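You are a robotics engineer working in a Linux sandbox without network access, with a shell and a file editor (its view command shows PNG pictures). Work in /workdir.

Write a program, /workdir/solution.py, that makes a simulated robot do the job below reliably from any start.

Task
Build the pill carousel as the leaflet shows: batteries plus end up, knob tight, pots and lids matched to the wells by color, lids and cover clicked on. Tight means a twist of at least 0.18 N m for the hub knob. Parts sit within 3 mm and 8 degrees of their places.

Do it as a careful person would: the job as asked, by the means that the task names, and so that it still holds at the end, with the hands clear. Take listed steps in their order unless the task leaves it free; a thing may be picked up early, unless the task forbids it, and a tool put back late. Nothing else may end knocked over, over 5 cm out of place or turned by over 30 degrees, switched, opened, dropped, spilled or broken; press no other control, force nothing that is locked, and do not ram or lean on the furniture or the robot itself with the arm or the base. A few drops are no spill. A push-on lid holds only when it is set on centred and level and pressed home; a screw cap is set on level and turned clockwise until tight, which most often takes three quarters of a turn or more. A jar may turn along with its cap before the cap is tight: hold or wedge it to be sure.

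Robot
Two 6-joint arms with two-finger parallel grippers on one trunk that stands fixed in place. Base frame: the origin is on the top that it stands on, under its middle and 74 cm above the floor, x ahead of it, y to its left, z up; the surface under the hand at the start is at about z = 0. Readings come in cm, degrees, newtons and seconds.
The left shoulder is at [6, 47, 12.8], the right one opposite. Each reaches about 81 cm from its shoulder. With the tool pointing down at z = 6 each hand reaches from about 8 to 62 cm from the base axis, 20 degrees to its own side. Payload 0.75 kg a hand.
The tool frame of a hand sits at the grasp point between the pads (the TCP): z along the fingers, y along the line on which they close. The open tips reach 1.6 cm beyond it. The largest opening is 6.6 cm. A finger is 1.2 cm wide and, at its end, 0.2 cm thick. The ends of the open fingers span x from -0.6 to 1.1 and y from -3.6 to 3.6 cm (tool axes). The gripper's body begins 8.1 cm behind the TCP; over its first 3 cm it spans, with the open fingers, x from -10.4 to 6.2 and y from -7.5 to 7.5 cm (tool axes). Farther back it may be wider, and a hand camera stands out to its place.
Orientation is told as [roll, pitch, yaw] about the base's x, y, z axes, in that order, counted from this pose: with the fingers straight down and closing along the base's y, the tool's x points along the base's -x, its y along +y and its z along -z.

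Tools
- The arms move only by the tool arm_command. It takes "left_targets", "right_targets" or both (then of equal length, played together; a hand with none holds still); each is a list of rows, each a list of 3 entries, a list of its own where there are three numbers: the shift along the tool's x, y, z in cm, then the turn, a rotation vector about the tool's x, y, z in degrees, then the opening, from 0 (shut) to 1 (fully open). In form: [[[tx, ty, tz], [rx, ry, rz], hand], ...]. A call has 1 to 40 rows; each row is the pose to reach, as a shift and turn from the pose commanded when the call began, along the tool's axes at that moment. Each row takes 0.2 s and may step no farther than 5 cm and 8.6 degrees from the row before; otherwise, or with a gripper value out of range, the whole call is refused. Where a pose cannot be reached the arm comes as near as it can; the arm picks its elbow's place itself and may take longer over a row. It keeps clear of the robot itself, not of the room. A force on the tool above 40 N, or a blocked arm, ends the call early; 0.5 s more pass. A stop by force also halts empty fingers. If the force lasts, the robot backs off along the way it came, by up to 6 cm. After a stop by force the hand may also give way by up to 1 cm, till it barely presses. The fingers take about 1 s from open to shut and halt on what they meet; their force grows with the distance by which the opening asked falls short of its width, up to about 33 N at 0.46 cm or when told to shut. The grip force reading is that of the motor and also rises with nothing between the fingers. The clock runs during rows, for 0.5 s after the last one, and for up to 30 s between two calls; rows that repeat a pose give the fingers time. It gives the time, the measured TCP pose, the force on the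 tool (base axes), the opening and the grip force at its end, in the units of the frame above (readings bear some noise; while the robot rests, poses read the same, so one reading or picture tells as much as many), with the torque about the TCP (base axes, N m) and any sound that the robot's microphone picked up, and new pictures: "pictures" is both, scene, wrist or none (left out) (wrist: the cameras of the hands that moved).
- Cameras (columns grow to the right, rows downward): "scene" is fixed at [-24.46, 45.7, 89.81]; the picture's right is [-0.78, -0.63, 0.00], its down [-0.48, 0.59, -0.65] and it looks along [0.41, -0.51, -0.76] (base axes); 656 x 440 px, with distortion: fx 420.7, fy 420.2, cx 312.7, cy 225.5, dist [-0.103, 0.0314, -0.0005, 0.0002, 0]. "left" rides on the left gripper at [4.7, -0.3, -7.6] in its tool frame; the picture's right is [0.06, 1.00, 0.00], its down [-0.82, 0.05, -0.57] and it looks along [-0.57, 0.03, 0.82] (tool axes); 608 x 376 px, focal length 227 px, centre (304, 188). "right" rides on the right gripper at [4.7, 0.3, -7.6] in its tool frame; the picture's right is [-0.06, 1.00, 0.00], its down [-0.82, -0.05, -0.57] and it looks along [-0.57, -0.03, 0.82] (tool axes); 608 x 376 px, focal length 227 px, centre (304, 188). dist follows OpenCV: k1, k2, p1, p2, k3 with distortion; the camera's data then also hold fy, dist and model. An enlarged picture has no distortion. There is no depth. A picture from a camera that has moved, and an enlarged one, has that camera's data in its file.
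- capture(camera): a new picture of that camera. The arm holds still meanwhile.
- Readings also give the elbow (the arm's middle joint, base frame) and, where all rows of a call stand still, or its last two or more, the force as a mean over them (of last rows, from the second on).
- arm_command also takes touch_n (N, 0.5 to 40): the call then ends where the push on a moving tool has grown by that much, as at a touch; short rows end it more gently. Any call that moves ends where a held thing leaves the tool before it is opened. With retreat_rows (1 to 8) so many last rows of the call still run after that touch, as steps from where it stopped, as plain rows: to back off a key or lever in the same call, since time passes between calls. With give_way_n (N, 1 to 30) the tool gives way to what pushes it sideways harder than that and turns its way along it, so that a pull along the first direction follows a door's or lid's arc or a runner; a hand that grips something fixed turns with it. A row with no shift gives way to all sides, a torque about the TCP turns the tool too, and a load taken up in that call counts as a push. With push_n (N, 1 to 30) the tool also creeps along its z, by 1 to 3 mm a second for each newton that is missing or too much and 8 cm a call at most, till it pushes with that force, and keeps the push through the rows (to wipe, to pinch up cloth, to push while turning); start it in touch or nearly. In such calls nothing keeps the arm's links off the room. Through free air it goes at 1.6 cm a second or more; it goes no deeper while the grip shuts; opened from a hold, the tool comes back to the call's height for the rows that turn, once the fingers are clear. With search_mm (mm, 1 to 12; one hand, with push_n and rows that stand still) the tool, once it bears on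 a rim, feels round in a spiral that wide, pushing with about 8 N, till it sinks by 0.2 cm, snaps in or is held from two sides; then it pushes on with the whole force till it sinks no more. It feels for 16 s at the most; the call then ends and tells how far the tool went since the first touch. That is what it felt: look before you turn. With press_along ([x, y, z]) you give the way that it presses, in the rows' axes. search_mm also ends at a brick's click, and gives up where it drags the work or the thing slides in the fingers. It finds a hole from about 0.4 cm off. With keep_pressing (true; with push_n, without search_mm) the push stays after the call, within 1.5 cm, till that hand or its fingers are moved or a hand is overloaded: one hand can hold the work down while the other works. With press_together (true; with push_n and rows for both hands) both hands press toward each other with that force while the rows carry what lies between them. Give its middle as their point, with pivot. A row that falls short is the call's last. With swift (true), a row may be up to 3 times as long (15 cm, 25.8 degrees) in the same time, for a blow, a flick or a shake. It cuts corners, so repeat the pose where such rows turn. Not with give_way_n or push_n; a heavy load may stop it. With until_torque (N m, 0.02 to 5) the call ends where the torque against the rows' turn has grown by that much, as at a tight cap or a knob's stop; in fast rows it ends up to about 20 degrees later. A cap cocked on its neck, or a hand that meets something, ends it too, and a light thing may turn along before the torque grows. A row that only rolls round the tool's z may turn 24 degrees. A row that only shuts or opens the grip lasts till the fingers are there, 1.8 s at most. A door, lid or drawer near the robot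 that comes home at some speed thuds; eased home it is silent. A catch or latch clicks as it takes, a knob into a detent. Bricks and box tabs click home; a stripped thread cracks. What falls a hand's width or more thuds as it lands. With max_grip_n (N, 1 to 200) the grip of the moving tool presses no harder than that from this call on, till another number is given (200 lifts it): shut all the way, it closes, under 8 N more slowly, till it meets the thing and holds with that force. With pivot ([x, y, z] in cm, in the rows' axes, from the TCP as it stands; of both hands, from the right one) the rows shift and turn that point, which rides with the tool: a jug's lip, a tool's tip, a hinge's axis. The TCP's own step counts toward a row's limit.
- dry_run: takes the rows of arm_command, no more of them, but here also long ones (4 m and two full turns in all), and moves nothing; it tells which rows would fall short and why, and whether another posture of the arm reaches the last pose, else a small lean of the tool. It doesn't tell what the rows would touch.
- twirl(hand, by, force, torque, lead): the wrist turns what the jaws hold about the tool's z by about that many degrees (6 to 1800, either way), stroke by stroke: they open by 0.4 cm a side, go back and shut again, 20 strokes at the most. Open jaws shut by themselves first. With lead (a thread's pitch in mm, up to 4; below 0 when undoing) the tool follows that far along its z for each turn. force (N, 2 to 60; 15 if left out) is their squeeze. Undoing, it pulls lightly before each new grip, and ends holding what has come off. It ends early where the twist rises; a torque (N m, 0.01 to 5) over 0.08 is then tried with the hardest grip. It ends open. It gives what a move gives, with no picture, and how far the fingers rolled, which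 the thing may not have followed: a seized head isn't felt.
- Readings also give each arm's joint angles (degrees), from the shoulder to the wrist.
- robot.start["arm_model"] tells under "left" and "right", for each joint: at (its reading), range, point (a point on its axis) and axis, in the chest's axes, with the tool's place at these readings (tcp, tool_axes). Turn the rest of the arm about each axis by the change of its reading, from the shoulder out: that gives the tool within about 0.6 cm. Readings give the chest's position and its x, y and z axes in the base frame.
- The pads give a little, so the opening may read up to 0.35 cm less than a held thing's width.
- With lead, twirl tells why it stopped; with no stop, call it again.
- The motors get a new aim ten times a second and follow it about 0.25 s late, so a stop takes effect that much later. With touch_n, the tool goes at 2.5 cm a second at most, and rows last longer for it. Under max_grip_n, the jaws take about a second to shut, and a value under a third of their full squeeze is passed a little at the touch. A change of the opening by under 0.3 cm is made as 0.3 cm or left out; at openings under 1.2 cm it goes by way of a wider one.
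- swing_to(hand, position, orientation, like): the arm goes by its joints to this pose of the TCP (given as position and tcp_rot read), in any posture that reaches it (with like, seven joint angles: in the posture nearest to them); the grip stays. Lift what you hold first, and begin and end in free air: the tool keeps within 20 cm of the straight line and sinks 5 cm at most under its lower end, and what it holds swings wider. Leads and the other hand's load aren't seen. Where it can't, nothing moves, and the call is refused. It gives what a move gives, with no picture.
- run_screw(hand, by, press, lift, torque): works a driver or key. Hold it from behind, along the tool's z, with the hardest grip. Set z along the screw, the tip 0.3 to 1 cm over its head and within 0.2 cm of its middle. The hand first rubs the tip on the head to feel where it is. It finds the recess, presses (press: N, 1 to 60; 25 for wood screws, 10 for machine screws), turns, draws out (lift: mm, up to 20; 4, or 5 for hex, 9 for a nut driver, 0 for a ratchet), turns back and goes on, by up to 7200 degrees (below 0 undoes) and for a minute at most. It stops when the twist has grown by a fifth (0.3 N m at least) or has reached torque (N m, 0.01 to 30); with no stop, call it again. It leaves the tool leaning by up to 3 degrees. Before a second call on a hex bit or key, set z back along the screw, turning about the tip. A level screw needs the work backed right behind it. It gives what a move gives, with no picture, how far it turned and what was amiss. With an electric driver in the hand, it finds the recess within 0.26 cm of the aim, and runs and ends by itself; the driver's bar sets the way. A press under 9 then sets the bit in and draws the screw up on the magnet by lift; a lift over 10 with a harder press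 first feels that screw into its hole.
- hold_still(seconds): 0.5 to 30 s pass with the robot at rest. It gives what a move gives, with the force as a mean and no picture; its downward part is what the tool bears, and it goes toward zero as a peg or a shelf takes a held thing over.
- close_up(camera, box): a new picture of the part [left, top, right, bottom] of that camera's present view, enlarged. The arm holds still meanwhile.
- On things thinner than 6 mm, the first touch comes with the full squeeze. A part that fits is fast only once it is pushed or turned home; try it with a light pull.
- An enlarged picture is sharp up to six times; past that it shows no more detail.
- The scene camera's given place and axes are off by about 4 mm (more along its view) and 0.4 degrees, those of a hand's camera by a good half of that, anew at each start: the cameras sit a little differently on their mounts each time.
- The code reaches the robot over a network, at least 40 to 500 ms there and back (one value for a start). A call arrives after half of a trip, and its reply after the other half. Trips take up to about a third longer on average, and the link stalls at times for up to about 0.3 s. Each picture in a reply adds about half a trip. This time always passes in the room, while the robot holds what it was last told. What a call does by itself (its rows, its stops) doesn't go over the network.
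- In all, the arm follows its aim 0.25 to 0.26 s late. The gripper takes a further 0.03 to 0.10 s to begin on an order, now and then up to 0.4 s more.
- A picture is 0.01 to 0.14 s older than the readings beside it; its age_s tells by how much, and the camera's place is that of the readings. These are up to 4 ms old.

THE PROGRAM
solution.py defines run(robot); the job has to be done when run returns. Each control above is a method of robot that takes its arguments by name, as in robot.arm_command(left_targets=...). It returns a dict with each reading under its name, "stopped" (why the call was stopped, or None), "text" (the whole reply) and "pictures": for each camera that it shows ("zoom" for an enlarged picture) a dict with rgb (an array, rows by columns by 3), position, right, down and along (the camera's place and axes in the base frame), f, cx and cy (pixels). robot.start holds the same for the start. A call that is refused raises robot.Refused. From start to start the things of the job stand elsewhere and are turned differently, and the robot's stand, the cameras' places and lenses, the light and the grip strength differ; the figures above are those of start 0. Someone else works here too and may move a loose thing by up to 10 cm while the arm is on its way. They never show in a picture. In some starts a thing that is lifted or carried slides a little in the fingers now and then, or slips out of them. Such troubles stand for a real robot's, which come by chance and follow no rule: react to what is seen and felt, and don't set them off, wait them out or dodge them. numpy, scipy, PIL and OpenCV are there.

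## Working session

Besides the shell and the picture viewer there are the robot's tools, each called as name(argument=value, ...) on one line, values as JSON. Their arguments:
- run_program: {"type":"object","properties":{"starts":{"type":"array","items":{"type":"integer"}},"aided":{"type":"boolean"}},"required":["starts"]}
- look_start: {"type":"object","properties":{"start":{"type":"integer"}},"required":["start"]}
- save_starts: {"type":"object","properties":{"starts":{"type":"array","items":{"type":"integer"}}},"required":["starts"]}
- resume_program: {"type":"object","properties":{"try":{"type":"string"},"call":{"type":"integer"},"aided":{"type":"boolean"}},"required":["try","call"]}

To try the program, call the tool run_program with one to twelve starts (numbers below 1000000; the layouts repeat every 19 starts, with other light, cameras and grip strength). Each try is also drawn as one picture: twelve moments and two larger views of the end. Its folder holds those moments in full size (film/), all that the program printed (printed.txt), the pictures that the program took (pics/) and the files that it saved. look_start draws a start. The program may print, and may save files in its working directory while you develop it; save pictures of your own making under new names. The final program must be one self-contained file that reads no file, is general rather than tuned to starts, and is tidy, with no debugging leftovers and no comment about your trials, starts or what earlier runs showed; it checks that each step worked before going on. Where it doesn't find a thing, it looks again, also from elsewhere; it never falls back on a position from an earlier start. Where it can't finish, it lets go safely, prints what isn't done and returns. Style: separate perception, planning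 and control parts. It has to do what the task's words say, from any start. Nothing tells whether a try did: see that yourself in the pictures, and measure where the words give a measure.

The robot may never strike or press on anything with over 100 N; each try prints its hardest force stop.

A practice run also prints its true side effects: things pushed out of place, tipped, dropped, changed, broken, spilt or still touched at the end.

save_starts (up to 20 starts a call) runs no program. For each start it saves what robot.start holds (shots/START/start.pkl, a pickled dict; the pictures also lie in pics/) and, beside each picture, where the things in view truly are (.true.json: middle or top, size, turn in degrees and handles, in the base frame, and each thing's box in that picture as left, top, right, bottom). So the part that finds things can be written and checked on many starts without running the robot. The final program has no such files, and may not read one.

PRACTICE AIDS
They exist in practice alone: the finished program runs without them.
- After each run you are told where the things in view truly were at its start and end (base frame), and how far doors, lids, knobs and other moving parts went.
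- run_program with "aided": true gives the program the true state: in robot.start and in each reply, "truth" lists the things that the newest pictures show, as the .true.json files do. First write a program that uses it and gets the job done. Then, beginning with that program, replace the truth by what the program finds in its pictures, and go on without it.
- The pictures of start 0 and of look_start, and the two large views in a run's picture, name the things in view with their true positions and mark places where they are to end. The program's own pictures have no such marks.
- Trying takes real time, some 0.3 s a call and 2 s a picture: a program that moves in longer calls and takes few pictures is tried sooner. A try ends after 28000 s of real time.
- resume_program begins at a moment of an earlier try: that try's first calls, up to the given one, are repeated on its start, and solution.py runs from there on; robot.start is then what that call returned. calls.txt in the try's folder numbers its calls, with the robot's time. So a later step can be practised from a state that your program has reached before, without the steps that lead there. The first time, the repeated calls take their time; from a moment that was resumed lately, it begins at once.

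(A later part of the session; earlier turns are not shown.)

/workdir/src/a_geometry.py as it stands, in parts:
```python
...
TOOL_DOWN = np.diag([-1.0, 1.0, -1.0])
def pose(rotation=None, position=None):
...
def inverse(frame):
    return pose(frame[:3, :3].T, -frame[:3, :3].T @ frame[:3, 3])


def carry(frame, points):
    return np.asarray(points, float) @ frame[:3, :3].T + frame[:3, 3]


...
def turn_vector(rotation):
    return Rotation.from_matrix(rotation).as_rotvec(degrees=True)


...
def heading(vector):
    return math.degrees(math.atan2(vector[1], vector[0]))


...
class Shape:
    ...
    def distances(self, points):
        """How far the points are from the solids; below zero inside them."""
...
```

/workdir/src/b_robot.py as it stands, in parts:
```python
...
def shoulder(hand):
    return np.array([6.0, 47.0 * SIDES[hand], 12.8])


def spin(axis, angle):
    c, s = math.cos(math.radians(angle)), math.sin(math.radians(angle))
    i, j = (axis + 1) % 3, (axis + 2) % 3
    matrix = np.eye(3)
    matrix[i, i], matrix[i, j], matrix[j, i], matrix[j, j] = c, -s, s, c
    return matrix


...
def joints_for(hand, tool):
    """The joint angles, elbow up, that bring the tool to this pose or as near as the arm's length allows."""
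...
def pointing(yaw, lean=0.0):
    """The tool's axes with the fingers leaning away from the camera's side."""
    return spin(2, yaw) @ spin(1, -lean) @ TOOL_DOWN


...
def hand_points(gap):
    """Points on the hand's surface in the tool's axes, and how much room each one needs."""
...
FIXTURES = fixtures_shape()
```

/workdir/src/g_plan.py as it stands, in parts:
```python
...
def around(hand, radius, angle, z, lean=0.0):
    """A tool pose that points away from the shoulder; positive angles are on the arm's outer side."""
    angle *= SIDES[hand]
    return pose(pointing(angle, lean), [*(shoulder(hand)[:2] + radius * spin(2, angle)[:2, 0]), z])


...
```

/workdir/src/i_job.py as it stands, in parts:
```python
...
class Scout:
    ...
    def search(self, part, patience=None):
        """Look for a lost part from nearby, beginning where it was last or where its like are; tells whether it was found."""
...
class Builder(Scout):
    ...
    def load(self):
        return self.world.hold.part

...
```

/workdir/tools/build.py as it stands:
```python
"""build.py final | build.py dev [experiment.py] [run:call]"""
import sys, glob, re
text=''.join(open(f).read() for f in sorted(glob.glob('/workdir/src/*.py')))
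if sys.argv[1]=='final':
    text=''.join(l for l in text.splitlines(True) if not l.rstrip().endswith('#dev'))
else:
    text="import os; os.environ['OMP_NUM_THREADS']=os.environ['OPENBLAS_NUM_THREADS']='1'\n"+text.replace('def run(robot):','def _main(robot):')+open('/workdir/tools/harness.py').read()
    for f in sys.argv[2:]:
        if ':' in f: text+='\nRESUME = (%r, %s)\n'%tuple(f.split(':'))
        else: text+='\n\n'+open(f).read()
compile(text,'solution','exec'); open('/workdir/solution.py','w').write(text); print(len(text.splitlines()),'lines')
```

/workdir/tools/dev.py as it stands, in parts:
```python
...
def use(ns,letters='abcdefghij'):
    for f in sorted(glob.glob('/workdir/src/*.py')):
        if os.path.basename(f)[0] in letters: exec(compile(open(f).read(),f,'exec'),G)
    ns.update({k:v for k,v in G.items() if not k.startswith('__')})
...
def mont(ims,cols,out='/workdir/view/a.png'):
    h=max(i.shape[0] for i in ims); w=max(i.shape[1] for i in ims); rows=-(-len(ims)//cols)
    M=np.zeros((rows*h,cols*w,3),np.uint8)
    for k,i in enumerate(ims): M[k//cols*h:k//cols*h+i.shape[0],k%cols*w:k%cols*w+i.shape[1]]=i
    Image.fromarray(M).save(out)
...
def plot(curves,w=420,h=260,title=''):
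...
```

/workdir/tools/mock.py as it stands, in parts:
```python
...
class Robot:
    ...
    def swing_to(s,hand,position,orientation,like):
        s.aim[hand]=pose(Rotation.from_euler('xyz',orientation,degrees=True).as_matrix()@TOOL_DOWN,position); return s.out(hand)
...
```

run_program(starts=[27,20,31,19])

```text
start 27: the program ran to its end; ended at 1099 s after 536 calls; force stops 0; side effects: none; picture: runs/020_start27/film.png
truly, at the start (base frame, cm): carousel base middle [32.5, -14.1, 3.5], turned -90.0 degrees; battery middle [30.5, 38.4, 2.5], turned 121.0 degrees; battery middle [13.0, 31.0, 2.5], turned 100.0 degrees; pill pot middle [9.0, -21.4, 1.7], turned -177.0 degrees; pill pot middle [18.6, -54.8, 1.7], turned -15.0 degrees; pill pot middle [29.8, -52.4, 1.7], turned -113.0 degrees; pill pot middle [12.2, -34.1, 1.7], turned -179.0 degrees; pill pot middle [23.4, -45.0, 1.7], turned -114.0 degrees; pill pot middle [22.6, -36.0, 1.7], turned -88.0 degrees; pill pot middle [30.8, -32.7, 1.7], turned -167.0 degrees; brass bushing middle [22.8, 5.5, 1.9], turned -119.0 degrees; day wheel middle [39.6, 14.9, 1.8], turned -62.0 degrees; pill pot lid middle [47.8, -58.2, 0.6], turned -95.0 degrees; pill pot lid middle [47.7, -41.1, 0.6], turned -105.0 degrees; pill pot lid middle [38.0, -32.5, 0.6], turned -102.0 degrees; pill pot lid middle [38.6, -49.9, 0.6], turned -81.0 degrees
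truly, at the end (base frame, cm): carousel base middle [32.5, -14.1, 3.5], turned -90.0 degrees; pill pot middle [27.6, -11.1, 4.5], turned 136.0 degrees; pill pot middle [30.2, -6.1, 4.5], turned -2.0 degrees; pill pot middle [35.6, -5.0, 4.5], turned 3.0 degrees; pill pot middle [39.9, -8.5, 4.5], turned 165.0 degrees; pill pot middle [39.8, -14.1, 4.5], turned -54.0 degrees; pill pot middle [35.3, -17.5, 4.5], turned 17.0 degrees; pill pot middle [29.9, -16.1, 4.5], turned -171.0 degrees; day wheel middle [34.1, -11.1, 4.2], turned -91.0 degrees; pill pot lid middle [27.6, -11.1, 5.9], turned 8.0 degrees; pill pot lid middle [30.2, -6.1, 5.9], turned -57.0 degrees; pill pot lid middle [35.6, -5.0, 5.9], turned 151.0 degrees; pill pot lid middle [39.9, -8.5, 5.9], turned 7.0 degrees; pill pot lid middle [39.8, -14.1, 5.9], turned -164.0 degrees; pill pot lid middle [35.3, -17.5, 5.9], turned 0.0 degrees; pill pot lid middle [29.9, -16.1, 5.9], turned 65.0 degrees
The carousel is built.

start 20: the program ran to its end; ended at 889 s after 371 calls; force stops 0; side effects: none; picture: runs/020_start20/film.png
truly, at the start (base frame, cm): carousel base middle [36.0, 10.3, 3.5], turned 3.0 degrees; battery middle [27.6, 29.9, 2.5], turned -125.0 degrees; battery middle [8.6, 14.0, 2.5], turned -106.0 degrees; pill pot middle [25.9, -8.3, 1.7], turned -116.0 degrees; pill pot middle [33.8, -49.1, 1.7], turned -66.0 degrees; pill pot middle [25.7, -33.3, 1.7], turned -75.0 degrees; pill pot middle [6.8, -22.0, 1.7], turned -132.0 degrees; pill pot middle [33.1, -21.7, 1.7], turned -82.0 degrees; pill pot middle [23.1, -20.0, 1.7], turned -118.0 degrees; pill pot middle [30.7, -15.7, 1.7], turned -80.0 degrees; day wheel middle [41.3, 37.0, 1.8], turned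 -180.0 degrees; pill pot lid middle [32.4, -36.8, 0.6], turned -170.0 degrees; pill pot lid middle [57.8, -19.8, 0.6], turned -114.0 degrees; pill pot lid middle [39.7, -10.0, 0.6], turned -126.0 degrees; pill pot lid middle [41.3, -38.0, 0.6], turned -72.0 degrees; pill pot lid middle [47.1, -18.1, 0.6], turned -72.0 degrees
truly, at the end (base frame, cm): carousel base middle [36.0, 10.3, 3.5], turned 3.0 degrees; battery middle [46.5, 10.5, 4.9], turned -121.0 degrees; battery middle [46.3, 14.3, 4.9], turned -87.0 degrees; pill pot middle [25.9, -8.3, 1.7], turned -116.0 degrees; pill pot middle [33.8, -49.1, 1.7], turned -66.0 degrees; pill pot middle [25.7, -33.3, 1.7], turned -75.0 degrees; pill pot middle [6.8, -22.0, 1.7], turned -132.0 degrees; pill pot middle [33.1, -21.7, 1.7], turned -82.0 degrees; pill pot middle [23.1, -20.0, 1.7], turned -118.0 degrees; pill pot middle [30.7, -15.7, 1.7], turned -80.0 degrees; brass bushing middle [17.1, 39.6, 1.9], turned -168.0 degrees; day wheel middle [41.3, 37.0, 1.8], turned -180.0 degrees; pill pot lid middle [32.4, -36.8, 0.6], turned -170.0 degrees; pill pot lid middle [57.8, -19.8, 0.6], turned -114.0 degrees; pill pot lid middle [39.7, -10.0, 0.6], turned -126.0 degrees; pill pot lid middle [41.3, -38.0, 0.6], turned -72.0 degrees
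Stopped: the cover could not be fitted. Not fitted: cover, bushing, wheel, knob, green pot, yellow pot, orange pot, red pot, pink pot, purple pot, blue pot, green lid, yellow lid, orange lid, red lid, pink lid, purple lid, blue lid.

start 31: the program ran to its end; ended at 1335 s after 598 calls; force stops 0; side effects: none; picture: runs/020_start31/film.png
truly, at the start (base frame, cm): carousel base middle [32.5, 5.9, 3.5], turned -90.0 degrees; battery middle [21.2, 48.5, 2.5], turned -117.0 degrees; battery middle [13.4, 29.1, 2.5], turned 0.0 degrees; pill pot middle [9.1, -1.8, 1.7], turned 54.0 degrees; pill pot middle [26.7, -38.5, 1.7], turned 148.0 degrees; pill pot middle [31.9, -30.8, 1.7], turned -97.0 degrees; pill pot middle [13.4, -23.0, 1.7], turned -93.0 degrees; pill pot middle [22.3, -13.4, 1.7], turned -90.0 degrees; pill pot middle [25.8, -24.4, 1.7], turned -95.0 degrees; pill pot middle [30.3, -15.3, 1.7], turned 100.0 degrees; brass bushing middle [22.4, 37.9, 1.9], turned 62.0 degrees; day wheel middle [39.5, 34.3, 1.8], turned -61.0 degrees; pill pot lid middle [42.9, -38.6, 0.6], turned -30.0 degrees; pill pot lid middle [62.6, -18.9, 0.6], turned 156.0 degrees; pill pot lid middle [47.4, -13.1, 0.6], turned 118.0 degrees; pill pot lid middle [39.5, -30.1, 0.6], turned -77.0 degrees
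truly, at the end (base frame, cm): carousel base middle [32.5, 6.0, 3.5], turned -90.0 degrees; pill pot middle [35.4, 15.4, 4.5], turned -39.0 degrees; pill pot middle [39.7, 11.8, 4.5], turned -33.0 degrees; pill pot middle [39.4, 6.1, 4.5], turned -74.0 degrees; pill pot middle [34.9, 2.8, 4.5], turned -20.0 degrees; pill pot middle [29.6, 4.2, 4.5], turned 128.0 degrees; brass bushing middle [33.9, 9.2, 4.3], turned 31.0 degrees; day wheel middle [33.8, 9.1, 4.2], turned -92.0 degrees; pill pot lid middle [27.4, 9.4, 5.9], turned 13.0 degrees; pill pot lid middle [30.0, 14.4, 5.9], turned 34.0 degrees; pill pot lid middle [35.4, 15.4, 6.1], turned 175.0 degrees; pill pot lid middle [39.7, 11.8, 5.9], turned 12.0 degrees; pill pot lid middle [39.4, 6.1, 5.9], turned -61.0 degrees; pill pot lid middle [34.9, 2.8, 5.9], turned 7.0 degrees; pill pot lid middle [29.6, 4.2, 5.9], turned -18.0 degrees; battery cover middle [34.0, -4.5, 5.7], turned 90.0 degrees
The carousel is built.

start 19: the program ran to its end; ended at 1104 s after 482 calls; force stops 0; side effects: none; picture: runs/020_start19/film.png
truly, at the start (base frame, cm): carousel base middle [24.3, 0.3, 3.5], turned -89.0 degrees; battery middle [7.4, 32.0, 2.5], turned -8.0 degrees; battery middle [18.6, 44.8, 2.5], turned 54.0 degrees; pill pot middle [4.7, -12.6, 1.7], turned -177.0 degrees; pill pot middle [24.3, -51.5, 1.7], turned 61.0 degrees; pill pot middle [25.1, -35.3, 1.7], turned -51.0 degrees; pill pot middle [16.4, -35.0, 1.7], turned 18.0 degrees; pill pot middle [26.8, -29.0, 1.7], turned -95.0 degrees; pill pot middle [9.3, -21.4, 1.7], turned -71.0 degrees; pill pot middle [19.8, -17.4, 1.7], turned -73.0 degrees; brass bushing middle [6.8, -3.4, 1.9], turned 101.0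 degrees; day wheel middle [32.5, 27.1, 1.8], turned -80.0 degrees; pill pot lid middle [35.2, -50.2, 0.6], turned -17.0 degrees; pill pot lid middle [47.2, -27.7, 0.6], turned -124.0 degrees; pill pot lid middle [30.8, -18.9, 0.6], turned -98.0 degrees; pill pot lid middle [33.9, -35.7, 0.6], turned -82.0 degrees
truly, at the end (base frame, cm): carousel base middle [24.3, 0.4, 3.5], turned -88.0 degrees; pill pot middle [4.7, -12.6, 1.7], turned -177.0 degrees; pill pot middle [24.3, -51.5, 1.7], turned 61.0 degrees; pill pot middle [25.1, -35.3, 1.7], turned -51.0 degrees; pill pot middle [16.4, -35.0, 1.7], turned 18.0 degrees; pill pot middle [26.8, -29.0, 1.7], turned -95.0 degrees; pill pot middle [9.3, -21.4, 1.7], turned -71.0 degrees; pill pot middle [19.8, -17.4, 1.7], turned -73.0 degrees; day wheel middle [25.7, 3.5, 4.2], turned -88.0 degrees; pill pot lid middle [35.2, -50.2, 0.6], turned -17.0 degrees; pill pot lid middle [47.2, -27.7, 0.6], turned -124.0 degrees; pill pot lid middle [30.8, -18.9, 0.6], turned -98.0 degrees; pill pot lid middle [33.9, -35.7, 0.6], turned -82.0 degrees; pill pot lid middle [37.6, -18.4, 0.6], turned 7.0 degrees; pill pot lid middle [46.3, -38.9, 0.6], turned 160.0 degrees; pill pot lid middle [36.6, -26.8, 0.6], turned -34.0 degrees
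Stopped: the green pot could not be fitted. Not fitted: green pot, yellow pot, orange pot, red pot, pink pot, purple pot, blue pot, green lid, yellow lid, orange lid, red lid, pink lid, purple lid, blue lid.
```

```bash
cd /workdir; for s in 27 31; do echo == $s; grep -E "MISHAP|SEARCH|LOST|STOPPED|INSPECT|tight|END|SLID" runs/020_start$s/notes.txt | cut -c1-200; done; for s in 20 19; do echo == $s; grep -E "MOVE|MISHAP|SEARCH|LOST|STOPPED|INSPECT|tight" runs/020_start$s/notes.txt | cut -c1-150 | head -40; done
```

```text
== 27
[44 p20 200s] LOST []
[92 p29 282s]    tight route -0.18
[251 p53 568s] STOPPED stopped in row 12 (right hand): the torque grew by the amount asked; the commanded pose is now the measured one
[535 p111 1121s] INSPECT [] [ 0.29  0.06 -1.24]
[536 p111 1123s] END cpu 186.61
== 31
[44 p20 133s] LOST []
[208 p45 462s] STOPPED stopped in row 11 (left hand): the torque grew by the amount asked; the commanded pose is now the measured one
[413 p87 852s] MISHAP the yellow lid is not where it was heard: snap
[414 p87 853s] SEARCH yellow lid [ 47.37 -12.82]
[597 p119 1228s] INSPECT [] [ 0.02 -0.17 -2.92]
[598 p119 1231s] END cpu 145.34
== 20
[44 p20 124s] LOST []
[44 p20 125s] MOVE battery left cost 0.58 lean 0.00 twist -5.59 0.59 play 0.90 0.90 stop None
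[54 p23 153s] MISHAP the base was not where it had been 
[56 p23 156s] MOVE battery left cost 0.50 lean 0.16 twist False 0.70 play 0.00 0.90 stop None
[66 p26 171s] MOVE battery left cost 0.26 lean 0.00 twist -3.84 -32.01 play 0.90 0.90 stop None
[83 p30 198s] MOVE cover left cost 2.20 lean 10.00 twist -117.29 -45.86 play 0.90 0.90 stop None
[97 p32 214s] MISHAP the fingers missed the cover 
[99 p32 216s] SEARCH cover [18.5  54.98]
[104 p34 227s] MOVE cover left cost 2.15 lean 10.00 twist -117.59 -45.71 play 0.90 0.90 stop None
[115 p36 244s] MISHAP the fingers missed the cover 
[117 p36 245s] SEARCH cover [18.51 54.97]
[122 p38 256s] MOVE cover left cost 2.16 lean 10.00 twist -117.52 -45.77 play 0.90 0.90 stop None
[136 p40 276s] MISHAP the fingers missed the cover 
[138 p40 279s] SEARCH cover [18.56 54.96]
[143 p42 289s] MOVE cover left cost 2.23 lean 10.00 twist -117.38 -45.71 play 0.90 0.90 stop None
[154 p44 306s] MISHAP the fingers missed the cover 
[156 p44 308s] SEARCH cover [18.57 54.91]
[161 p46 319s] MOVE cover left cost 2.26 lean 10.00 twist -117.44 -45.72 play 0.90 0.90 stop None
[172 p48 336s] MISHAP the fingers missed the cover 
[174 p48 337s] SEARCH cover [18.58 54.91]
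[179 p50 349s] MOVE cover left cost 2.33 lean 10.00 twist -117.37 -45.74 play 0.90 0.90 stop None
[190 p52 365s] MISHAP the fingers missed the cover 
[192 p52 368s] SEARCH cover [18.6 54.9]
[197 p54 378s] MOVE cover left cost 2.35 lean 10.00 twist 61.29 133.97 play 0.90 0.90 stop None
[207 p56 392s] MISHAP the fingers missed the cover 
[209 p56 393s] SEARCH cover [18.53 54.94]
[214 p58 404s] MOVE cover left cost 2.35 lean 10.00 twist 61.33 133.82 play 0.90 0.90 stop None
[227 p60 422s] MISHAP the fingers missed the cover 
[229 p60 424s] SEARCH cover [18.51 54.94]
[234 p62 435s] MOVE cover left cost 2.35 lean 10.00 twist 61.15 133.81 play 0.90 0.90 stop None
[247 p64 454s] MISHAP the fingers missed the cover 
[249 p64 456s] SEARCH cover [18.53 54.94]
[254 p66 465s] MOVE cover left cost 2.34 lean 10.00 twist -117.54 -45.87 play 0.90 0.90 stop None
[268 p68 485s] MISHAP the fingers missed the cover 
[270 p68 487s] SEARCH cover [18.63 54.91]
[275 p70 497s] MOVE cover left cost 2.28 lean 10.00 twist -117.47 -45.70 play 0.90 0.90 stop None
[289 p72 518s] MISHAP the fingers missed the cover 
[291 p72 520s] SEARCH cover [18.62 54.88]
[296 p74 532s] MOVE cover left cost 2.36 lean 10.00 twist 61.33 134.07 play 0.90 0.90 stop None
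[309 p76 551s] MISHAP the fingers missed the cover 
== 19
[44 p20 198s] LOST ['bushing']
[44 p20 198s] SEARCH bushing [ 25.99 -12.01]
[48 p22 218s] MOVE battery left cost 2.84 lean 20.00 twist -112.42 -1.81 play 0.90 0.90 stop None
[67 p26 249s] MOVE battery left cost 5.00 lean 10.00 twist -5.24 95.31 play 0.90 0.90 stop [13.5 -6. ]
[78 p28 267s] MOVE battery right cost 0.22 lean 0.00 twist -5.55 -28.04 play 0.90 0.90 stop None
[84 p29 279s]    tight route -0.18
[97 p32 300s] MOVE cover left cost 5.45 lean 0.00 twist 6.88 80.40 play 0.90 0.90 stop [13.5 -9. ]
[109 p34 319s] MOVE cover right cost 0.94 lean 0.00 twist -80.14 -60.31 play 0.90 0.90 stop None
[134 p39 353s] MOVE bushing left cost 2.96 lean 20.00 twist 88.04 50.66 play 0.90 0.90 stop None
[144 p42 371s] MISHAP the base was not where it had been heard: snap
[146 p42 373s] MOVE bushing left cost 0.40 lean 21.76 twist False 51.76 play 0.00 0.90 stop None
[150 p44 382s] MISHAP the base was not where it had been heard: snap
[152 p44 384s] MOVE bushing left cost 0.40 lean 21.83 twist False 51.89 play 0.00 0.90 stop None
[156 p46 393s] MISHAP the base was not where it had been heard: snap
[158 p46 396s] MOVE bushing left cost 0.00 lean 21.89 twist False 0.51 play 0.00 0.90 stop [ 7.5 16.5]
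[164 p47 405s] MOVE bushing left cost 0.05 lean 0.00 twist -0.04 7.07 play 0.90 0.90 stop None
[180 p51 432s] MOVE wheel left cost 0.14 lean 0.00 twist -13.22 7.10 play 0.90 0.90 stop None
[199 p56 465s] MOVE knob left cost 0.07 lean 0.00 twist -3.19 6.97 play 0.90 0.90 stop None
[254 p59 587s] STOPPED stopped in row 12 (left hand): the torque grew by the amount asked; the commanded pose is now the measured one
[261 p60 597s] MOVE green pot right cost 2.62 lean 10.00 twist -110.23 -3.15 play 0.90 0.90 stop None
[273 p61 609s] MISHAP the fingers missed the green pot 
[275 p61 611s] SEARCH green pot [ 15.95 -35.03]
[278 p62 616s] MOVE green pot right cost 2.62 lean 10.00 twist -109.97 -3.15 play 0.90 0.90 stop None
[289 p63 631s] MISHAP the fingers missed the green pot 
[291 p63 633s] SEARCH green pot [ 16.05 -35.04]
[294 p64 639s] MOVE green pot right cost 2.62 lean 10.00 twist -109.94 -3.15 play 0.90 0.90 stop None
[305 p65 654s] MISHAP the fingers missed the green pot 
[307 p65 655s] SEARCH green pot [ 16.07 -35.03]
[310 p66 660s] MOVE green pot right cost 2.62 lean 10.00 twist -110.00 -3.15 play 0.90 0.90 stop None
[321 p67 675s] MISHAP the fingers missed the green pot 
[323 p67 677s] SEARCH green pot [ 16.04 -35.  ]
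[326 p68 682s] MOVE green pot right cost 2.62 lean 10.00 twist -109.97 -3.16 play 0.90 0.90 stop None
[337 p69 697s] MISHAP the fingers missed the green pot 
[339 p69 699s] SEARCH green pot [ 16.06 -35.  ]
[342 p70 704s] MOVE green pot right cost 2.62 lean 10.00 twist -109.99 -3.16 play 0.90 0.90 stop None
[353 p71 720s] MISHAP the fingers missed the green pot 
[355 p71 722s] SEARCH green pot [ 16.09 -35.04]
[358 p72 728s] MOVE green pot right cost 2.62 lean 10.00 twist -110.06 -3.16 play 0.90 0.90 stop None
[369 p73 744s] MISHAP the fingers missed the green pot 
[371 p73 746s] SEARCH green pot [ 16.05 -35.  ]
```

```bash
cd /workdir && grep -E "^\[(8[3-9]|9[0-9]) " runs/020_start20/notes.txt | cut -c1-220; echo; grep -E "^\[(26[1-9]|27[0-3]) " runs/020_start19/notes.txt | cut -c1-220; python - <<'E'
import pickle
L=pickle.load(open('runs/020_start20/log.pkl','rb'))
for k in (89,92): print(k,L[k][0],L[k][2]['text'][:900]); print()
L=pickle.load(open('runs/020_start19/log.pkl','rb'))
for k in (266,269): print(k,L[k][0],L[k][2]['text'][:900]); print()
E
```

```text
[83 p30 198s]    observe base left sup 0.74 265 miss [ 0.04 -0.05 -0.01] [ 0.22 -0.16  0.06] sur 0.70 now [32.26 11.5   3.17] tint [232.5    0.11   0.3 ]
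[83 p30 198s]      verify firm 0.71 free 0.70
[83 p30 198s]    seated battery sup 0.71 135 True [ 0.    0.06 -0.  ] 0.33
[83 p30 198s]    FITTED battery [-0.02 -0.02 -0.  ] 15.23
[83 p30 198s] CHECKPOINT 83 cover
[83 p30 198s] MOVE cover left cost 2.20 lean 10.00 twist -117.29 -45.86 play 0.90 0.90 stop None
[84 p30 200s]    travel left miss [ 0.12 -0.18  0.02  0.01  0.25  0.15] bias [0.   0.09 0.07 0.   0.04 0.  ]
[86 p31 201s]    observe base left sup 0.66 239 miss [ 0.02  0.03 -0.12] [ 0.13 -0.63  0.12] sur 0.91 now [32.23 11.53  3.26] tint [225.88   0.11   0.29]
[86 p31 201s]    observe battery left sup 0.62 90 miss [-0.01 -0.11  0.06] [-2.89 -0.17 -0.  ] sur 1.21 now [13.71 -1.8   0.13] tint [280.     0.07   0.36]
[86 p31 201s]    observe battery left sup 0.69 101 miss [-0.01  0.05 -0.  ] [ 0.64 -0.04  0.  ] sur 0.35 now [13.7   1.87 15.23] tint [21.6   0.11  0.46]
[87 p31 204s]    travel left miss [ 0.13  0.05 -0.17 -0.16 -0.04 -0.02] bias [0.   0.06 0.07 0.   0.09 0.  ]
[88 p32 205s]    observe cover left sup 0.86 191 miss [-0.1   0.07  0.05] [1.15 0.26 0.01] sur 1.29 now [  18.5    54.98 -174.64] tint [26.25  0.07  0.86]
[89 p32 205s]    slide off [0.16 0.04 2.27] F [2.2, -1.8, 4.9]
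[89 p32 205s]    line up 0 [-0.62 -0.69]
[90 p32 206s]    line up 1 [-0.62 -0.69]
[91 p32 207s]    line up 2 [-0.67 -0.69]
[92 p32 209s]    line up 3 [-0.71 -0.7 ]
[93 p32 209s]    slide off [0.8  0.76 3.06] F [1.1, 0.1, 4.9]
[94 p32 211s]    dip moved [  0.04 -12.26   0.03   0.01  -0.28  -0.16]
[95 p32 212s]    dip moved [ -0.19 -11.82   0.1   -0.04  -0.16  -0.1 ]
[96 p32 213s]    dip moved [ -0.04 -11.65   0.11   0.09  -0.03   0.01]
[97 p32 214s]    gripped cover gap 0.00 19.10 off [0.78 0.82 2.94]
[97 p32 214s] MISHAP the fingers missed the cover 
[99 p32 216s]    slide off [0.52 0.53 4.78] F [2.1, -1.4, -0.3]
[99 p32 216s] SEARCH cover [18.5  54.98]

[261 p60 595s]    observe wheel left sup 0.61 1511 miss [ 0.03  0.04 -0.04] [0.28 0.19 0.21] sur 1.30 now [ 0.12 -0.05 -0.15] tint [210.     0.04   0.36]
[261 p60 595s]      verify firm 0.67 free 0.67
[261 p60 595s]    seated knob sup 0.67 151 True [ 0.03 -0.03  0.02] 0.32
[261 p60 595s]    FITTED knob [ 0.11 -0.07  0.  ] 64.98
[261 p60 595s] CHECKPOINT 261 green pot
[261 p60 597s] MOVE green pot right cost 2.62 lean 10.00 twist -110.23 -3.15 play 0.90 0.90 stop None
[262 p60 600s]    travel left miss [-0.86 -2.01  1.46  1.49 -0.63  0.04] bias [ 0.    0.16 -0.17  0.    0.05  0.  ]
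[264 p60 602s]    travel right miss [ 0.15  0.27 -0.11  0.02 -0.25 -0.05] bias [0.   0.03 0.05 0.   0.11 0.  ]
[265 p61 603s]    observe green pot right sup 0.83 148 miss [-0.07 -0.01 -0.07] [ 0.53  0.03 -0.  ] sur 0.54 now [ 15.95 -35.03   0.08] tint [121.58   0.58   0.25]
[266 p61 604s]    slide off [0.05 0.02 0.65] F [1.0, 1.5, 4.4]
[266 p61 604s]    line up 0 [-0.12 -0.3 ]
[267 p61 604s]    line up 1 [-0.12 -0.29]
[268 p61 605s]    line up 2 [-0.09 -0.19]
[269 p61 606s]    slide off [0.05 0.07 2.65] F [3.2, 3.2, 0.6]
[270 p61 606s]    dip moved [ -0.01 -10.9    0.    -0.14   0.15   0.13]
[271 p61 608s]    dip moved [ -0.08 -11.24   0.03   0.19   0.08  -0.2 ]
[272 p61 609s]    dip moved [  0.12 -11.3    0.08  -0.14   0.04   0.28]
[273 p61 609s]    gripped green pot gap 0.00 18.30 off [-0.03 -0.09  2.75]
[273 p61 609s] MISHAP the fingers missed the green pot 
89 arm_command time_s: 188.4
left_position: [18.46, 55.99, 8.64]
left_tcp_rot: [-0.9, -6.5, -84.9]
left_contact_force: [2.2, -1.8, 4.9]
left_ft_torque: [0.0, 0.12, 0.07]
left_finger_gap: 6.59
left_finger_force: 0.1
left_joint angles: [-41.9, -30.4, 0.0, 146.5, 5.0, 68.6, -128.8]
left_elbow: [-1.5, 40.28, 41.69]
left hand out of reach, approached as far as the arm can: row 3 (row 3: the arm would meet the robot's body; short by 0.8 cm and 0.0 degrees)
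right_position: [32.76, -41.35, 20.23]
right_tcp_rot: [-0.3, -0.9, 10.7]
right_contact_force: [-0.2, -0.3, -0.1]
right_ft_torque: [-0.01, 0.02, 0.0]
right_finger_gap: 6.59
right_finger_force: 0.1
right_joint angles: [12.1, -16.5, 0.0, 112.3, -0.3, 83.3, 1.4]
right_elbow: [3.3, -47.62, 43.28]
left joints allow a turn about the tool's z of: [40.0, 0.0]
chest position: [0.02, 0.02, 12.79]
chest axes: [[1.0, 0.0, 0.0], [0.0, 1.0, 0.0], [0.0, 0.0, 1.0]]

92 arm_command time_s: 193.9
left_position: [18.32, 55.95, 8.41]
left_tcp_rot: [-1.6, -7.1, -84.8]
left_contact_force: [1.5, 0.9, -1.1]
left_ft_torque: [0.01, -0.13, 0.01]
left_finger_gap: 6.59
left_finger_force: 0.0
left_joint angles: [-42.1, -29.8, 0.0, 146.6, 5.0, 68.7, -129.1]
left_elbow: [-1.2, 40.52, 41.8]
right_position: [32.76, -41.35, 20.23]
right_tcp_rot: [-0.3, -0.9, 10.7]
right_contact_force: [0.0, 0.2, 1.0]
right_ft_torque: [-0.02, -0.03, -0.08]
right_finger_gap: 6.59
right_finger_force: 0.2
right_joint angles: [12.1, -16.5, 0.0, 112.3, -0.3, 83.3, 1.4]
right_elbow: [3.3, -47.62, 43.28]
left joints allow a turn about the tool's z of: [40.0, 0.0]
chest position: [0.02, 0.02, 12.79]
chest axes: [[1.0, 0.0, 0.0], [0.0, 1.0, 0.0], [0.0, 0.0, 1.0]]

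266 arm_command time_s: 575.2
left_position: [31.34, 41.24, 20.33]
left_tcp_rot: [-3.8, 0.1, -11.6]
left_contact_force: [4.8, -0.4, 0.0]
left_ft_torque: [-0.03, 0.07, -0.01]
left_finger_gap: 4.57
left_finger_force: 0.0
left_joint angles: [9.9, -18.4, 0.0, 113.9, 3.8, 84.8, -2.2]
left_elbow: [2.2, 47.69, 43.11]
right_position: [16.07, -34.61, 6.05]
right_tcp_rot: [2.2, -9.3, -64.2]
right_contact_force: [1.0, 1.5, 4.4]
right_ft_torque: [-0.07, 0.04, 0.09]
right_finger_gap: 5.54
right_finger_force: 0.1
right_joint angles: [61.9, -26.5, 0.0, 150.0, -10.1, 60.6, 131.2]
right_elbow: [2.21, -54.1, 42.3]
right hand out of reach, approached as far as the arm can: row 5 (row 5: the arm would meet the robot's body; short by 0.6 cm and 0.0 degrees)
right joints allow a turn about the tool's z of: [40.0, 0.0]
chest position: [-0.01, 0.0, 12.8]
chest axes: [[1.0, 0.0, 0.0], [0.0, 1.0, 0.0], [0.0, 0.0, 1.0]]

269 arm_command time_s: 578.2
left_position: [31.34, 41.24, 20.33]
left_tcp_rot: [-3.8, 0.0, -11.6]
left_contact_force: [4.0, -1.0, 1.6]
left_ft_torque: [-0.03, 0.11, 0.01]
left_finger_gap: 4.57
left_finger_force: 0.1
left_joint angles: [9.9, -18.4, 0.0, 113.9, 3.8, 84.7, -2.2]
left_elbow: [2.2, 47.69, 43.11]
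right_position: [16.07, -34.56, 5.95]
right_tcp_rot: [2.2, -9.3, -64.2]
right_contact_force: [3.2, 3.2, 0.6]
right_ft_torque: [0.15, 0.0, 0.08]
right_finger_gap: 5.54
right_finger_force: 0.1
right_joint angles: [61.9, -26.3, 0.0, 150.1, -10.1, 60.3, 131.2]
right_elbow: [2.3, -54.01, 42.31]
right hand out of reach, approached as far as the arm can: row 2 (row 2: the arm would meet the robot's body; short by 0.7 cm and 0.0 degrees)
right joints allow a turn about the tool's z of: [40.0, 0.0]
chest position: [-0.01, 0.0, 12.8]
chest axes: [[1.0, 0.0, 0.0], [0.0, 1.0, 0.0], [0.0, 0.0, 1.0]]
```

```bash
cd /workdir && cat > exp/guard.py <<'E'
def _main(robot):
    rng = np.random.default_rng(1); out = []
    for hand, count in (('left', 420), ('right', 180)):
        home = around(hand, 30, -40, 28)
        robot.swing_to(hand=hand, position=home[:3, 3].tolist(), orientation=Rotation.from_matrix(home[:3, :3] @ TOOL_DOWN).as_euler('xyz', degrees=True).tolist())
        for k in range(count):
            lean, twist = rng.choice([-30, -20, -10, 0, 0, 10, 20, 28, 45]), rng.uniform(-150, 150)
            if k % 3:
                spot = around(hand, rng.uniform(11, 24), rng.uniform(-110, 60), 0)[:3, 3]
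            else:
                a = rng.uniform(-110, 110); spot = rng.uniform(6, 20) * spin(2, a)[:, 0]
            b = heading(spot - shoulder(hand)); axes = pointing(b + twist, lean)
            top = 22
            start = pose(axes, [*(spot[:2] + ([0, 0] if k % 3 else [8, 0])), top]) if not k % 3 else pose(axes, [*(shoulder(hand)[:2] + 28 * spin(2, b)[:2, 0]), top])
            tools = [pose(pointing(b), [*start[:2, 3], 26]), start] + [pose(axes, [*spot[:2], z]) for z in np.arange(top, 0.9, -1.5)]
            rows = [[m[:3, 3].tolist(), turn_vector(m[:3, :3]).tolist(), 0.85] for m in inverse(home) @ np.array(tools)]
            try: text = robot.dry_run(**{hand + '_targets': rows})['text']
            except robot.Refused as e: text = 'REFUSED ' + str(e)
            out.append((hand, lean, twist, tools, text))
        home = around(hand, 30, 0, 28)
        robot.swing_to(hand=hand, position=home[:3, 3].tolist(), orientation=Rotation.from_matrix(home[:3, :3] @ TOOL_DOWN).as_euler('xyz', degrees=True).tolist())
        _pickle.dump(out, open('guard.pkl', 'wb'))
E
python tools/build.py dev exp/guard.py
```

```text
2196 lines
```

run_program(starts=[19])

```text
start 19: the program ran to its end; ended at 71 s after 604 calls; force stops 0; side effects: none; picture: runs/021_start19/film.png
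truly, at the start (base frame, cm): carousel base middle [24.3, 0.3, 3.5], turned -89.0 degrees; battery middle [7.4, 32.0, 2.5], turned -8.0 degrees; battery middle [18.6, 44.8, 2.5], turned 54.0 degrees; pill pot middle [4.7, -12.6, 1.7], turned -177.0 degrees; pill pot middle [24.3, -51.5, 1.7], turned 61.0 degrees; pill pot middle [25.1, -35.3, 1.7], turned -51.0 degrees; pill pot middle [16.4, -35.0, 1.7], turned 18.0 degrees; pill pot middle [26.8, -29.0, 1.7], turned -95.0 degrees; pill pot middle [9.3, -21.4, 1.7], turned -71.0 degrees; pill pot middle [19.8, -17.4, 1.7], turned -73.0 degrees; brass bushing middle [6.8, -3.4, 1.9], turned 101.0 degrees; day wheel middle [32.5, 27.1, 1.8], turned -80.0 degrees; pill pot lid middle [35.2, -50.2, 0.6], turned -17.0 degrees; pill pot lid middle [47.2, -27.7, 0.6], turned -124.0 degrees; pill pot lid middle [30.8, -18.9, 0.6], turned -98.0 degrees; pill pot lid middle [33.9, -35.7, 0.6], turned -82.0 degrees
truly, at the end (base frame, cm): carousel base middle [24.3, 0.3, 3.5], turned -89.0 degrees; battery middle [7.4, 32.0, 2.5], turned -8.0 degrees; battery middle [18.6, 44.8, 2.5], turned 54.0 degrees; pill pot middle [4.7, -12.6, 1.7], turned -177.0 degrees; pill pot middle [24.3, -51.5, 1.7], turned 61.0 degrees; pill pot middle [25.1, -35.3, 1.7], turned -51.0 degrees; pill pot middle [16.4, -35.0, 1.7], turned 18.0 degrees; pill pot middle [26.8, -29.0, 1.7], turned -95.0 degrees; pill pot middle [9.3, -21.4, 1.7], turned -71.0 degrees; pill pot middle [19.8, -17.4, 1.7], turned -73.0 degrees; brass bushing middle [6.8, -3.4, 1.9], turned 101.0 degrees; day wheel middle [32.5, 27.1, 1.8], turned -80.0 degrees; pill pot lid middle [35.2, -50.2, 0.6], turned -17.0 degrees; pill pot lid middle [47.2, -27.7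, 0.6], turned -124.0 degrees; pill pot lid middle [30.8, -18.9, 0.6], turned -98.0 degrees; pill pot lid middle [33.9, -35.7, 0.6], turned -82.0 degrees
```

```bash
cd /workdir && python - <<'E'
import pickle,re,collections
D=pickle.load(open('runs/021_start19/guard.pkl','rb'))
for d in D[:6]: print(d[0],d[1],round(d[2]),d[3][-1][:2,3].round(1),d[4][:420].replace('\n',' | ')); print()
c=collections.Counter(re.sub(r'[-\d.]+','#',m) for d in D for m in re.findall(r'row \d+: ([^;]*);',d[4])); print(c)
E
```

```text
left 0 135 [  3.9 -18.9] left hand would fall short: row 1, 2, 3, 4, 5, 6, 7, 8, 9, 10, 11, 12, 13, 14, 15, 16, 17 (row 1: joint 5 at its end (1 is at the shoulder); short by 18.3 cm and 19.0 degrees; no clear posture reaches the last pose from here; it does with the tool turned by [-30.0, 1.0, 0.0] degrees about the base axes)

left 0 -56 [20.2 55.4] left hand would fall short: row 14, 15, 16, 17 (row 14: the arm would meet the robot's body; short by 1.5 cm and 0.0 degrees; no clear posture reaches the last pose from here; it does with the tool turned by [-27.0, 13.0, 0.0] degrees about the base axes)

left -10 15 [16.8 50.5] left hand would fall short: row 11, 12, 13, 14, 15, 16, 17 (row 11: the arm would meet the robot's body; short by 0.4 cm and 0.0 degrees; no clear posture reaches the last pose from here)

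left 0 11 [ 13.5 -10.4] left hand would fall short: row 1, 2, 3, 4, 5, 6, 7, 8, 9, 10 (row 1: the arm is stretched; short by 10.3 cm and 12.0 degrees; another posture of the arm reaches the last pose)

left -20 -14 [15.5 38.6] left hand would fall short: row 12, 13, 14, 15, 16, 17 (row 12: the arm would meet the robot's body; short by 1.2 cm and 0.0 degrees; another posture of the arm reaches the last pose)

left -10 -89 [19.7 51.3] left hand would fall short: row 11, 12, 13, 14, 15, 16, 17 (row 11: the arm would meet the robot's body; short by 0.5 cm and 0.0 degrees; no clear posture reaches the last pose from here)

Counter({"the arm would meet the robot's body": 236, 'joint # at its end (# is at the shoulder)': 78, 'the arm is stretched': 58, 'joint #, # at its end (# is at the shoulder)': 2})
```

```bash
cd /workdir/tools && cat > g1.py <<'E'
from dev import *
use(globals())
import re
D=pickle.load(open('../runs/021_start19/guard.pkl','rb')); S=[]
for hand,lean,twist,tools,text in D:
    m=re.search(r'row (\d+): ([^;]*);',text); near='mast' if np.linalg.norm(tools[-1][:2,3])<20.1 else 'foot'
    if m and 'body' not in m[2]: continue
    n=int(m[1]) if m else 99
    if n<4: 
        if n==3: S.append((near,hand,lean,twist,None,tools[2]))
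        continue
    S.append((near,hand,lean,twist,tools[min(n-2,len(tools)-1)],tools[n-1] if m else None))
P,N=hand_points(5.6)
def clear(T,shape=FIXTURES):
    d=shape.distances(carry(T,P)); return d.min(),P[d.argmin()],carry(T,P[d.argmin()])
if __name__=='__main__':
  for near in ('foot','mast'):
    B=sorted(((clear(s[5]),s) for s in S if s[0]==near and s[5] is not None),key=lambda t:-t[0][0]); F=np.array([clear(s[4])[0] for s in S if s[0]==near and s[4] is not None])
    print(near,len(B),len(F),'blocked clearance',np.percentile([b[0][0] for b in B],[0,10,50,90,100]),'free',np.percentile(F,[0,5,10,30]))
    for (d,p,at),s in B[:14]: print('  ',s[1][0],s[2],round(s[3]),s[5][:3,3],round(d,1),p,at,'q',joints_for(s[1],s[5]).round())
E
python g1.py | cut -c1-200
```

```text
foot 204 379 blocked clearance [-2.46 -1.57  0.64  3.22  4.19] free [-2.4  -1.13 -0.81  1.18]
   r 45 -142 [ 19.88 -46.29   8.5 ] 4.2 [-0.4  -3.02  1.7 ] [ 16.79 -44.96   7.58] q [ 22.  -3. 136. -13.  91. 166.]
   l 0 -38 [16.22 60.09  4.  ] 4.0 [ 3.2 -5.9 -4. ] [14.49 53.6   8.  ] q [-52. -24. 153.  -0.  52. -38.]
   l 45 77 [23.65 41.29  4.  ] 3.8 [-2.6  7.5 -7.7] [15.37 42.05 11.28] q [ 60.  -4. 150. -43.  66. 148.]
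   r 0 97 [  5.23 -28.76   1.  ] 3.7 [-2.1   4.55 -1.7 ] [  3.9  -33.59   2.7 ] q [ 92. -15. 153.  -0.  42. -97.]
   r 0 -44 [ 13.19 -31.53   2.5 ] 3.7 [ 1.28 -3.88 -0.2 ] [ 13.36 -35.6    2.7 ] q [ 65. -20. 154.   0.  47.  44.]
   r 28 132 [ 20.05 -53.02   5.5 ] 3.7 [-0.4   3.02  1.7 ] [ 16.82 -52.89   4.19] q [ -41.  -10.  143.   14.   73. -157.]
   r 28 -67 [ 23.59 -55.39   2.5 ] 3.7 [  2.6  -7.5 -10.2] [ 16.4  -47.99  10.29] q [  3. -13. 154. -38.  49. 124.]
   r 45 84 [ 22.89 -41.37   4.  ] 3.6 [-2.6  7.5 -7.7] [ 16.35 -46.51  11.28] q [ -22.   -2.  148.   39.   69. -151.]
   r -10 53 [ 21.34 -40.63   4.  ] 3.5 [0.9  3.02 1.7 ] [ 18.12 -41.03   2.48] q [ 31. -19. 149.  -8.  57. -40.]
   l 0 61 [21.48 37.64  2.5 ] 3.5 [ 2.6  7.5 -7.7] [15.45 42.8  10.2 ] q [ 31. -18. 152.   0.  46.  61.]
   r 0 60 [ 21.05 -56.9    4.  ] 3.5 [ 2.6  7.5 -7.7] [ 15.37 -51.36  11.7 ] q [-33. -21. 150.  -0.  51. -60.]
   r 28 73 [ 22.4 -35.9   1. ] 3.4 [ 3.2  5.9 -4. ] [ 18.19 -42.16   3.03] q [   6.   -7.  152.   39.   48. -131.]
   l 28 -54 [19.99 31.88  1.  ] 3.4 [ 3.2 -5.9 -4. ] [15.16 37.68  3.03] q [  20.  -11.  157.   47.   40. -119.]
   r 0 94 [ 18.36 -59.87   1.  ] 3.4 [-1.18  4.55 -1.7 ] [ 15.75 -55.96   2.7 ] q [-46. -15. 154.  -0.  42. -94.]
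mast 32 79 blocked clearance [-5.06 -4.78 -3.58 -0.81 -0.47] free [-4.79 -4.45 -3.91 -1.59]
   l 28 8 [8.73 2.22 5.5 ] -0.5 [-1.  -5.9 -3.6] [2.79 1.82 9.15] q [ 89.  11. 116. -11.  26.  19.]
   l 0 82 [6.69 7.65 2.5 ] -0.6 [ 2.6 -7.5 -7.7] [ 3.19  0.52 10.2 ] q [ 89.  17. 107.   0.  55.  82.]
   l -10 -124 [10.14  2.25  1.  ] -0.7 [-3.7  5.9 -7. ] [ 3.06 -0.64  7.25] q [  89.   25.   99.  -11.   52. -113.]
   l 0 150 [10.11 -0.95  2.5 ] -0.8 [ 2.6  7.5 -7.7] [ 2.22 -0.06 10.2 ] q [ 85.  32.  83.   0.  65. 150.]
   r -30 -143 [ 6.1  2.5 10. ] -0.9 [ 0.61 -3.6   0.4 ] [2.78 0.91 9.96] q [ 82.  17.  97.  29.  47. 118.]
   l 0 107 [ 5.85 -1.55  5.5 ] -1.5 [ 3.2  3.3 -4. ] [1.84 0.7  9.5 ] q [ 90.  30.  80.   0.  70. 107.]
   r 20 -13 [10.89  1.91  2.5 ] -1.6 [ 2.6  7.5 -7.7] [ 2.14 -0.42  8.85] q [ 86.  24. 100.  -9.  37.  22.]
   l -20 -80 [ 2.95 11.07  2.5 ] -1.8 [ -2.6   7.5 -10.2] [-2.34  3.11 11.2 ] q [105.  16. 112. -22.  61. -58.]
   l 28 136 [9.15 6.3  4.  ] -2.3 [  3.18   3.18 -22.  ] [-1.62 -1.87 21.93] q [ 93.  32.  84. -16.  87. 148.]
   r 28 106 [ 1.53 -6.49 11.5 ] -2.5 [-3.7 -5.9 -5.1] [-1.5  -1.36 17.74] q [  85.   20.   89.   25.   85. -123.]
   r 0 22 [ 5.71  3.25 10.  ] -2.5 [ 0.   7.5 -7.7] [-1.24  0.43 17.7 ] q [ 90.  31.  69.  -0.  80. -22.]
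   r 20 -43 [ 8.14 -1.32  8.5 ] -2.6 [  2.6   7.5 -10.2] [-1.35 -0.18 17.2 ] q [ 94.  16. 100. -19.  53.  59.]
   l 20 119 [-3.23 10.17 20.5 ] -3.2 [  0.   -7.5 -10.2] [-4.62  2.01 30.08] q [112.  11.  82. -16.  99. 127.]
   l -20 52 [ 2.9   6.06 11.5 ] -3.2 [ 2.6 -7.5 -7.7] [-1.97  0.36 19.62] q [88. 22. 84. 14. 89. 43.]
```

```bash
cd /workdir/tools && cat > g2.py <<'E'
from g1 import *
S=[s for s in S if s[0]=='foot']
def feats(hand,T):
    p=carry(T,P); r=np.linalg.norm(p[:,:2]-shoulder(hand)[:2],axis=1); return r,p[:,2],joints_for(hand,T)
B=[(feats(s[1],s[5]),s) for s in S if s[5] is not None]; F=[(feats(s[1],s[4]),s) for s in S if s[4] is not None]
print('q3 free',np.percentile([f[0][2][2] for f in F],[50,90,97,100]),'blocked',np.percentile([f[0][2][2] for f in B],[0,10,50,90,100]))
def cl(f,R,H,R2,H2):
    r,z,q=f; d=lambda R,H:np.hypot(np.maximum(r-R,0),np.maximum(z-H,0))+np.minimum(np.maximum(r-R,z-H),0)
    return (np.minimum(d(R,H),d(R2,H2))-N).min()
res=[]
for R in np.arange(7,11,.5):
  for H in (14,15,16,17,18):
    for R2 in (10.2,11,12,13):
      for H2 in (1.2,2,3,4):
        b=np.array([cl(f,R,H,R2,H2) for f,_ in B]); fr=np.array([cl(f,R,H,R2,H2) for f,_ in F])
        qb=np.array([f[2][2] for f,_ in B]); qf=np.array([f[2][2] for f,_ in F])
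        for Q in (148,150,152,180): res.append((int(((b>0)&(qb<Q)).sum()),int(((fr<0)|(qf>=Q)).sum()),R,H,R2,H2,Q))
for k in range(0,12): print(sorted([r for r in res if r[0]<=k],key=lambda r:r[1])[:1])
E
python g2.py | cut -c1-200
```

```text
q3 free [148.7  157.96 164.43 174.06] blocked [135.65 146.25 152.45 163.28 176.64]
[]
[(1, 237, np.float64(10.5), 15, 13, 3, 180)]
[(2, 223, np.float64(10.0), 17, 13, 3, 180)]
[(3, 216, np.float64(10.0), 17, 10.2, 1.2, 180)]
[(4, 215, np.float64(10.0), 16, 10.2, 1.2, 180)]
[(5, 212, np.float64(10.0), 15, 10.2, 1.2, 180)]
[(6, 209, np.float64(10.0), 14, 10.2, 1.2, 180)]
[(6, 209, np.float64(10.0), 14, 10.2, 1.2, 180)]
[(6, 209, np.float64(10.0), 14, 10.2, 1.2, 180)]
[(6, 209, np.float64(10.0), 14, 10.2, 1.2, 180)]
[(6, 209, np.float64(10.0), 14, 10.2, 1.2, 180)]
[(11, 206, np.float64(9.5), 17, 13, 3, 180)]
```

```bash
cd /workdir/tools && cat > g3.py <<'E'
from g1 import *
S=[s for s in S if s[0]=='foot']
F=sorted(((clear(s[4]),s) for s in S if s[4] is not None),key=lambda t:t[0][0])
for (d,p,at),s in F[:60:4]: print('  ',s[1][0],s[2],round(s[3]),s[4][:3,3],round(d,1),p,at,'q',joints_for(s[1],s[4]).round())
# scatter of chosen tool points in (r,z)
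ims=[]
for name,pts in (('tcp',[[0,0,0]]),('z-9',[[0,0,-9]]),('rail ends',[[0,7.5,-9],[0,-7.5,-9]]),('wrist',[[0,0,-20]])):
    cs=[]
    for k in (5,4):
        r=[min(((np.linalg.norm(c[:2]-shoulder(s[1])[:2]),c[2]) for c in carry(s[k],pts))) for s in S if s[k] is not None and s[5] is not None]
        cs.append(([a for a,b in r],[b for a,b in r],0))
    ims.append(plot(cs,600,400,name))
mont(ims,2)
E
python g3.py | cut -c1-200
```

```text
   l 28 -68 [17.09 46.96 11.5 ] -2.4 [ 3.2 -5.9 -4. ] [ 9.86 49.11 13.53] q [ -49.  -45.  153.   25.   86. -121.]
   l 20 52 [15.98 53.32 11.5 ] -1.8 [ 3.2  5.9 -4. ] [ 9.7  49.51 14.16] q [  3. -52. 153. -20.  79.  92.]
   l 45 13 [16.35 34.52 10.  ] -1.6 [ 6.3  1.2 -9.5] [ 8.26 42.32 12.26] q [102. -68. 169. -45.  64.  79.]
   l 10 70 [16.79 42.34 11.5 ] -1.4 [ 1.8  5.9 -2.9] [10.96 44.79 14.04] q [ 41. -48. 150. -10.  78.  89.]
   l 10 66 [17.75 45.32 11.5 ] -1.2 [ 1.8  5.9 -2.9] [11.55 46.53 14.04] q [ 25. -48. 150. -10.  77.  85.]
   l 10 -64 [17.8  50.37 11.5 ] -1.1 [ 3.2 -5.9 -4. ] [10.85 49.23 14.88] q [-32. -48. 150.  10.  76. -82.]
   l 45 -43 [15.9  32.65  7.  ] -1.1 [  2.6  -7.5 -10.2] [ 9.74 42.66 12.37] q [   2.  -30.  164.   51.   65. -127.]
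   r 0 123 [  6.48 -35.58  11.5 ] -0.9 [-2.6  5.  -2.7] [  6.83 -41.2   14.2 ] q [  88.  -47.  149.   -0.   78. -123.]
   l 10 -3 [ 6.61 33.25  5.5 ] -0.9 [ 6.3 -1.2 -9.5] [ 5.54 41.12 13.76] q [ 86. -44. 161.   1.  54.  -5.]
   l 28 -96 [16.74 51.05 11.5 ] -0.9 [-1.  -5.9 -3.6] [10.83 50.36 15.15] q [ -57.  -34.  148.   20.   87. -138.]
   l 20 -102 [ 5.4  35.78 11.5 ] -0.8 [-1.  -5.9 -3.6] [ 7.25 41.39 15.22] q [  65.  -39.  148.   15.   84. -133.]
   r -10 -91 [ 16.01 -40.67  10.  ] -0.7 [ 1.8 -5.9 -2.9] [ 10.32 -42.67  13.17] q [ 16. -44. 151.  10.  75.  72.]
   l 45 -57 [16.38 59.36 10.  ] -0.6 [  2.6  -7.5 -10.2] [ 6.45 53.08 15.37] q [-104.  -30.  156.   42.   78. -130.]
   l -30 -89 [ 6.74 34.83 11.5 ] -0.5 [ 1.8 -5.9 -2.9] [ 6.42 40.72 14.91] q [126. -33. 148. -23.  86. -45.]
   l 28 65 [21.02 49.09 10.  ] -0.4 [ 2.6  7.5 -7.7] [12.12 45.62 15.58] q [ 29. -37. 152. -29.  73. 113.]
```

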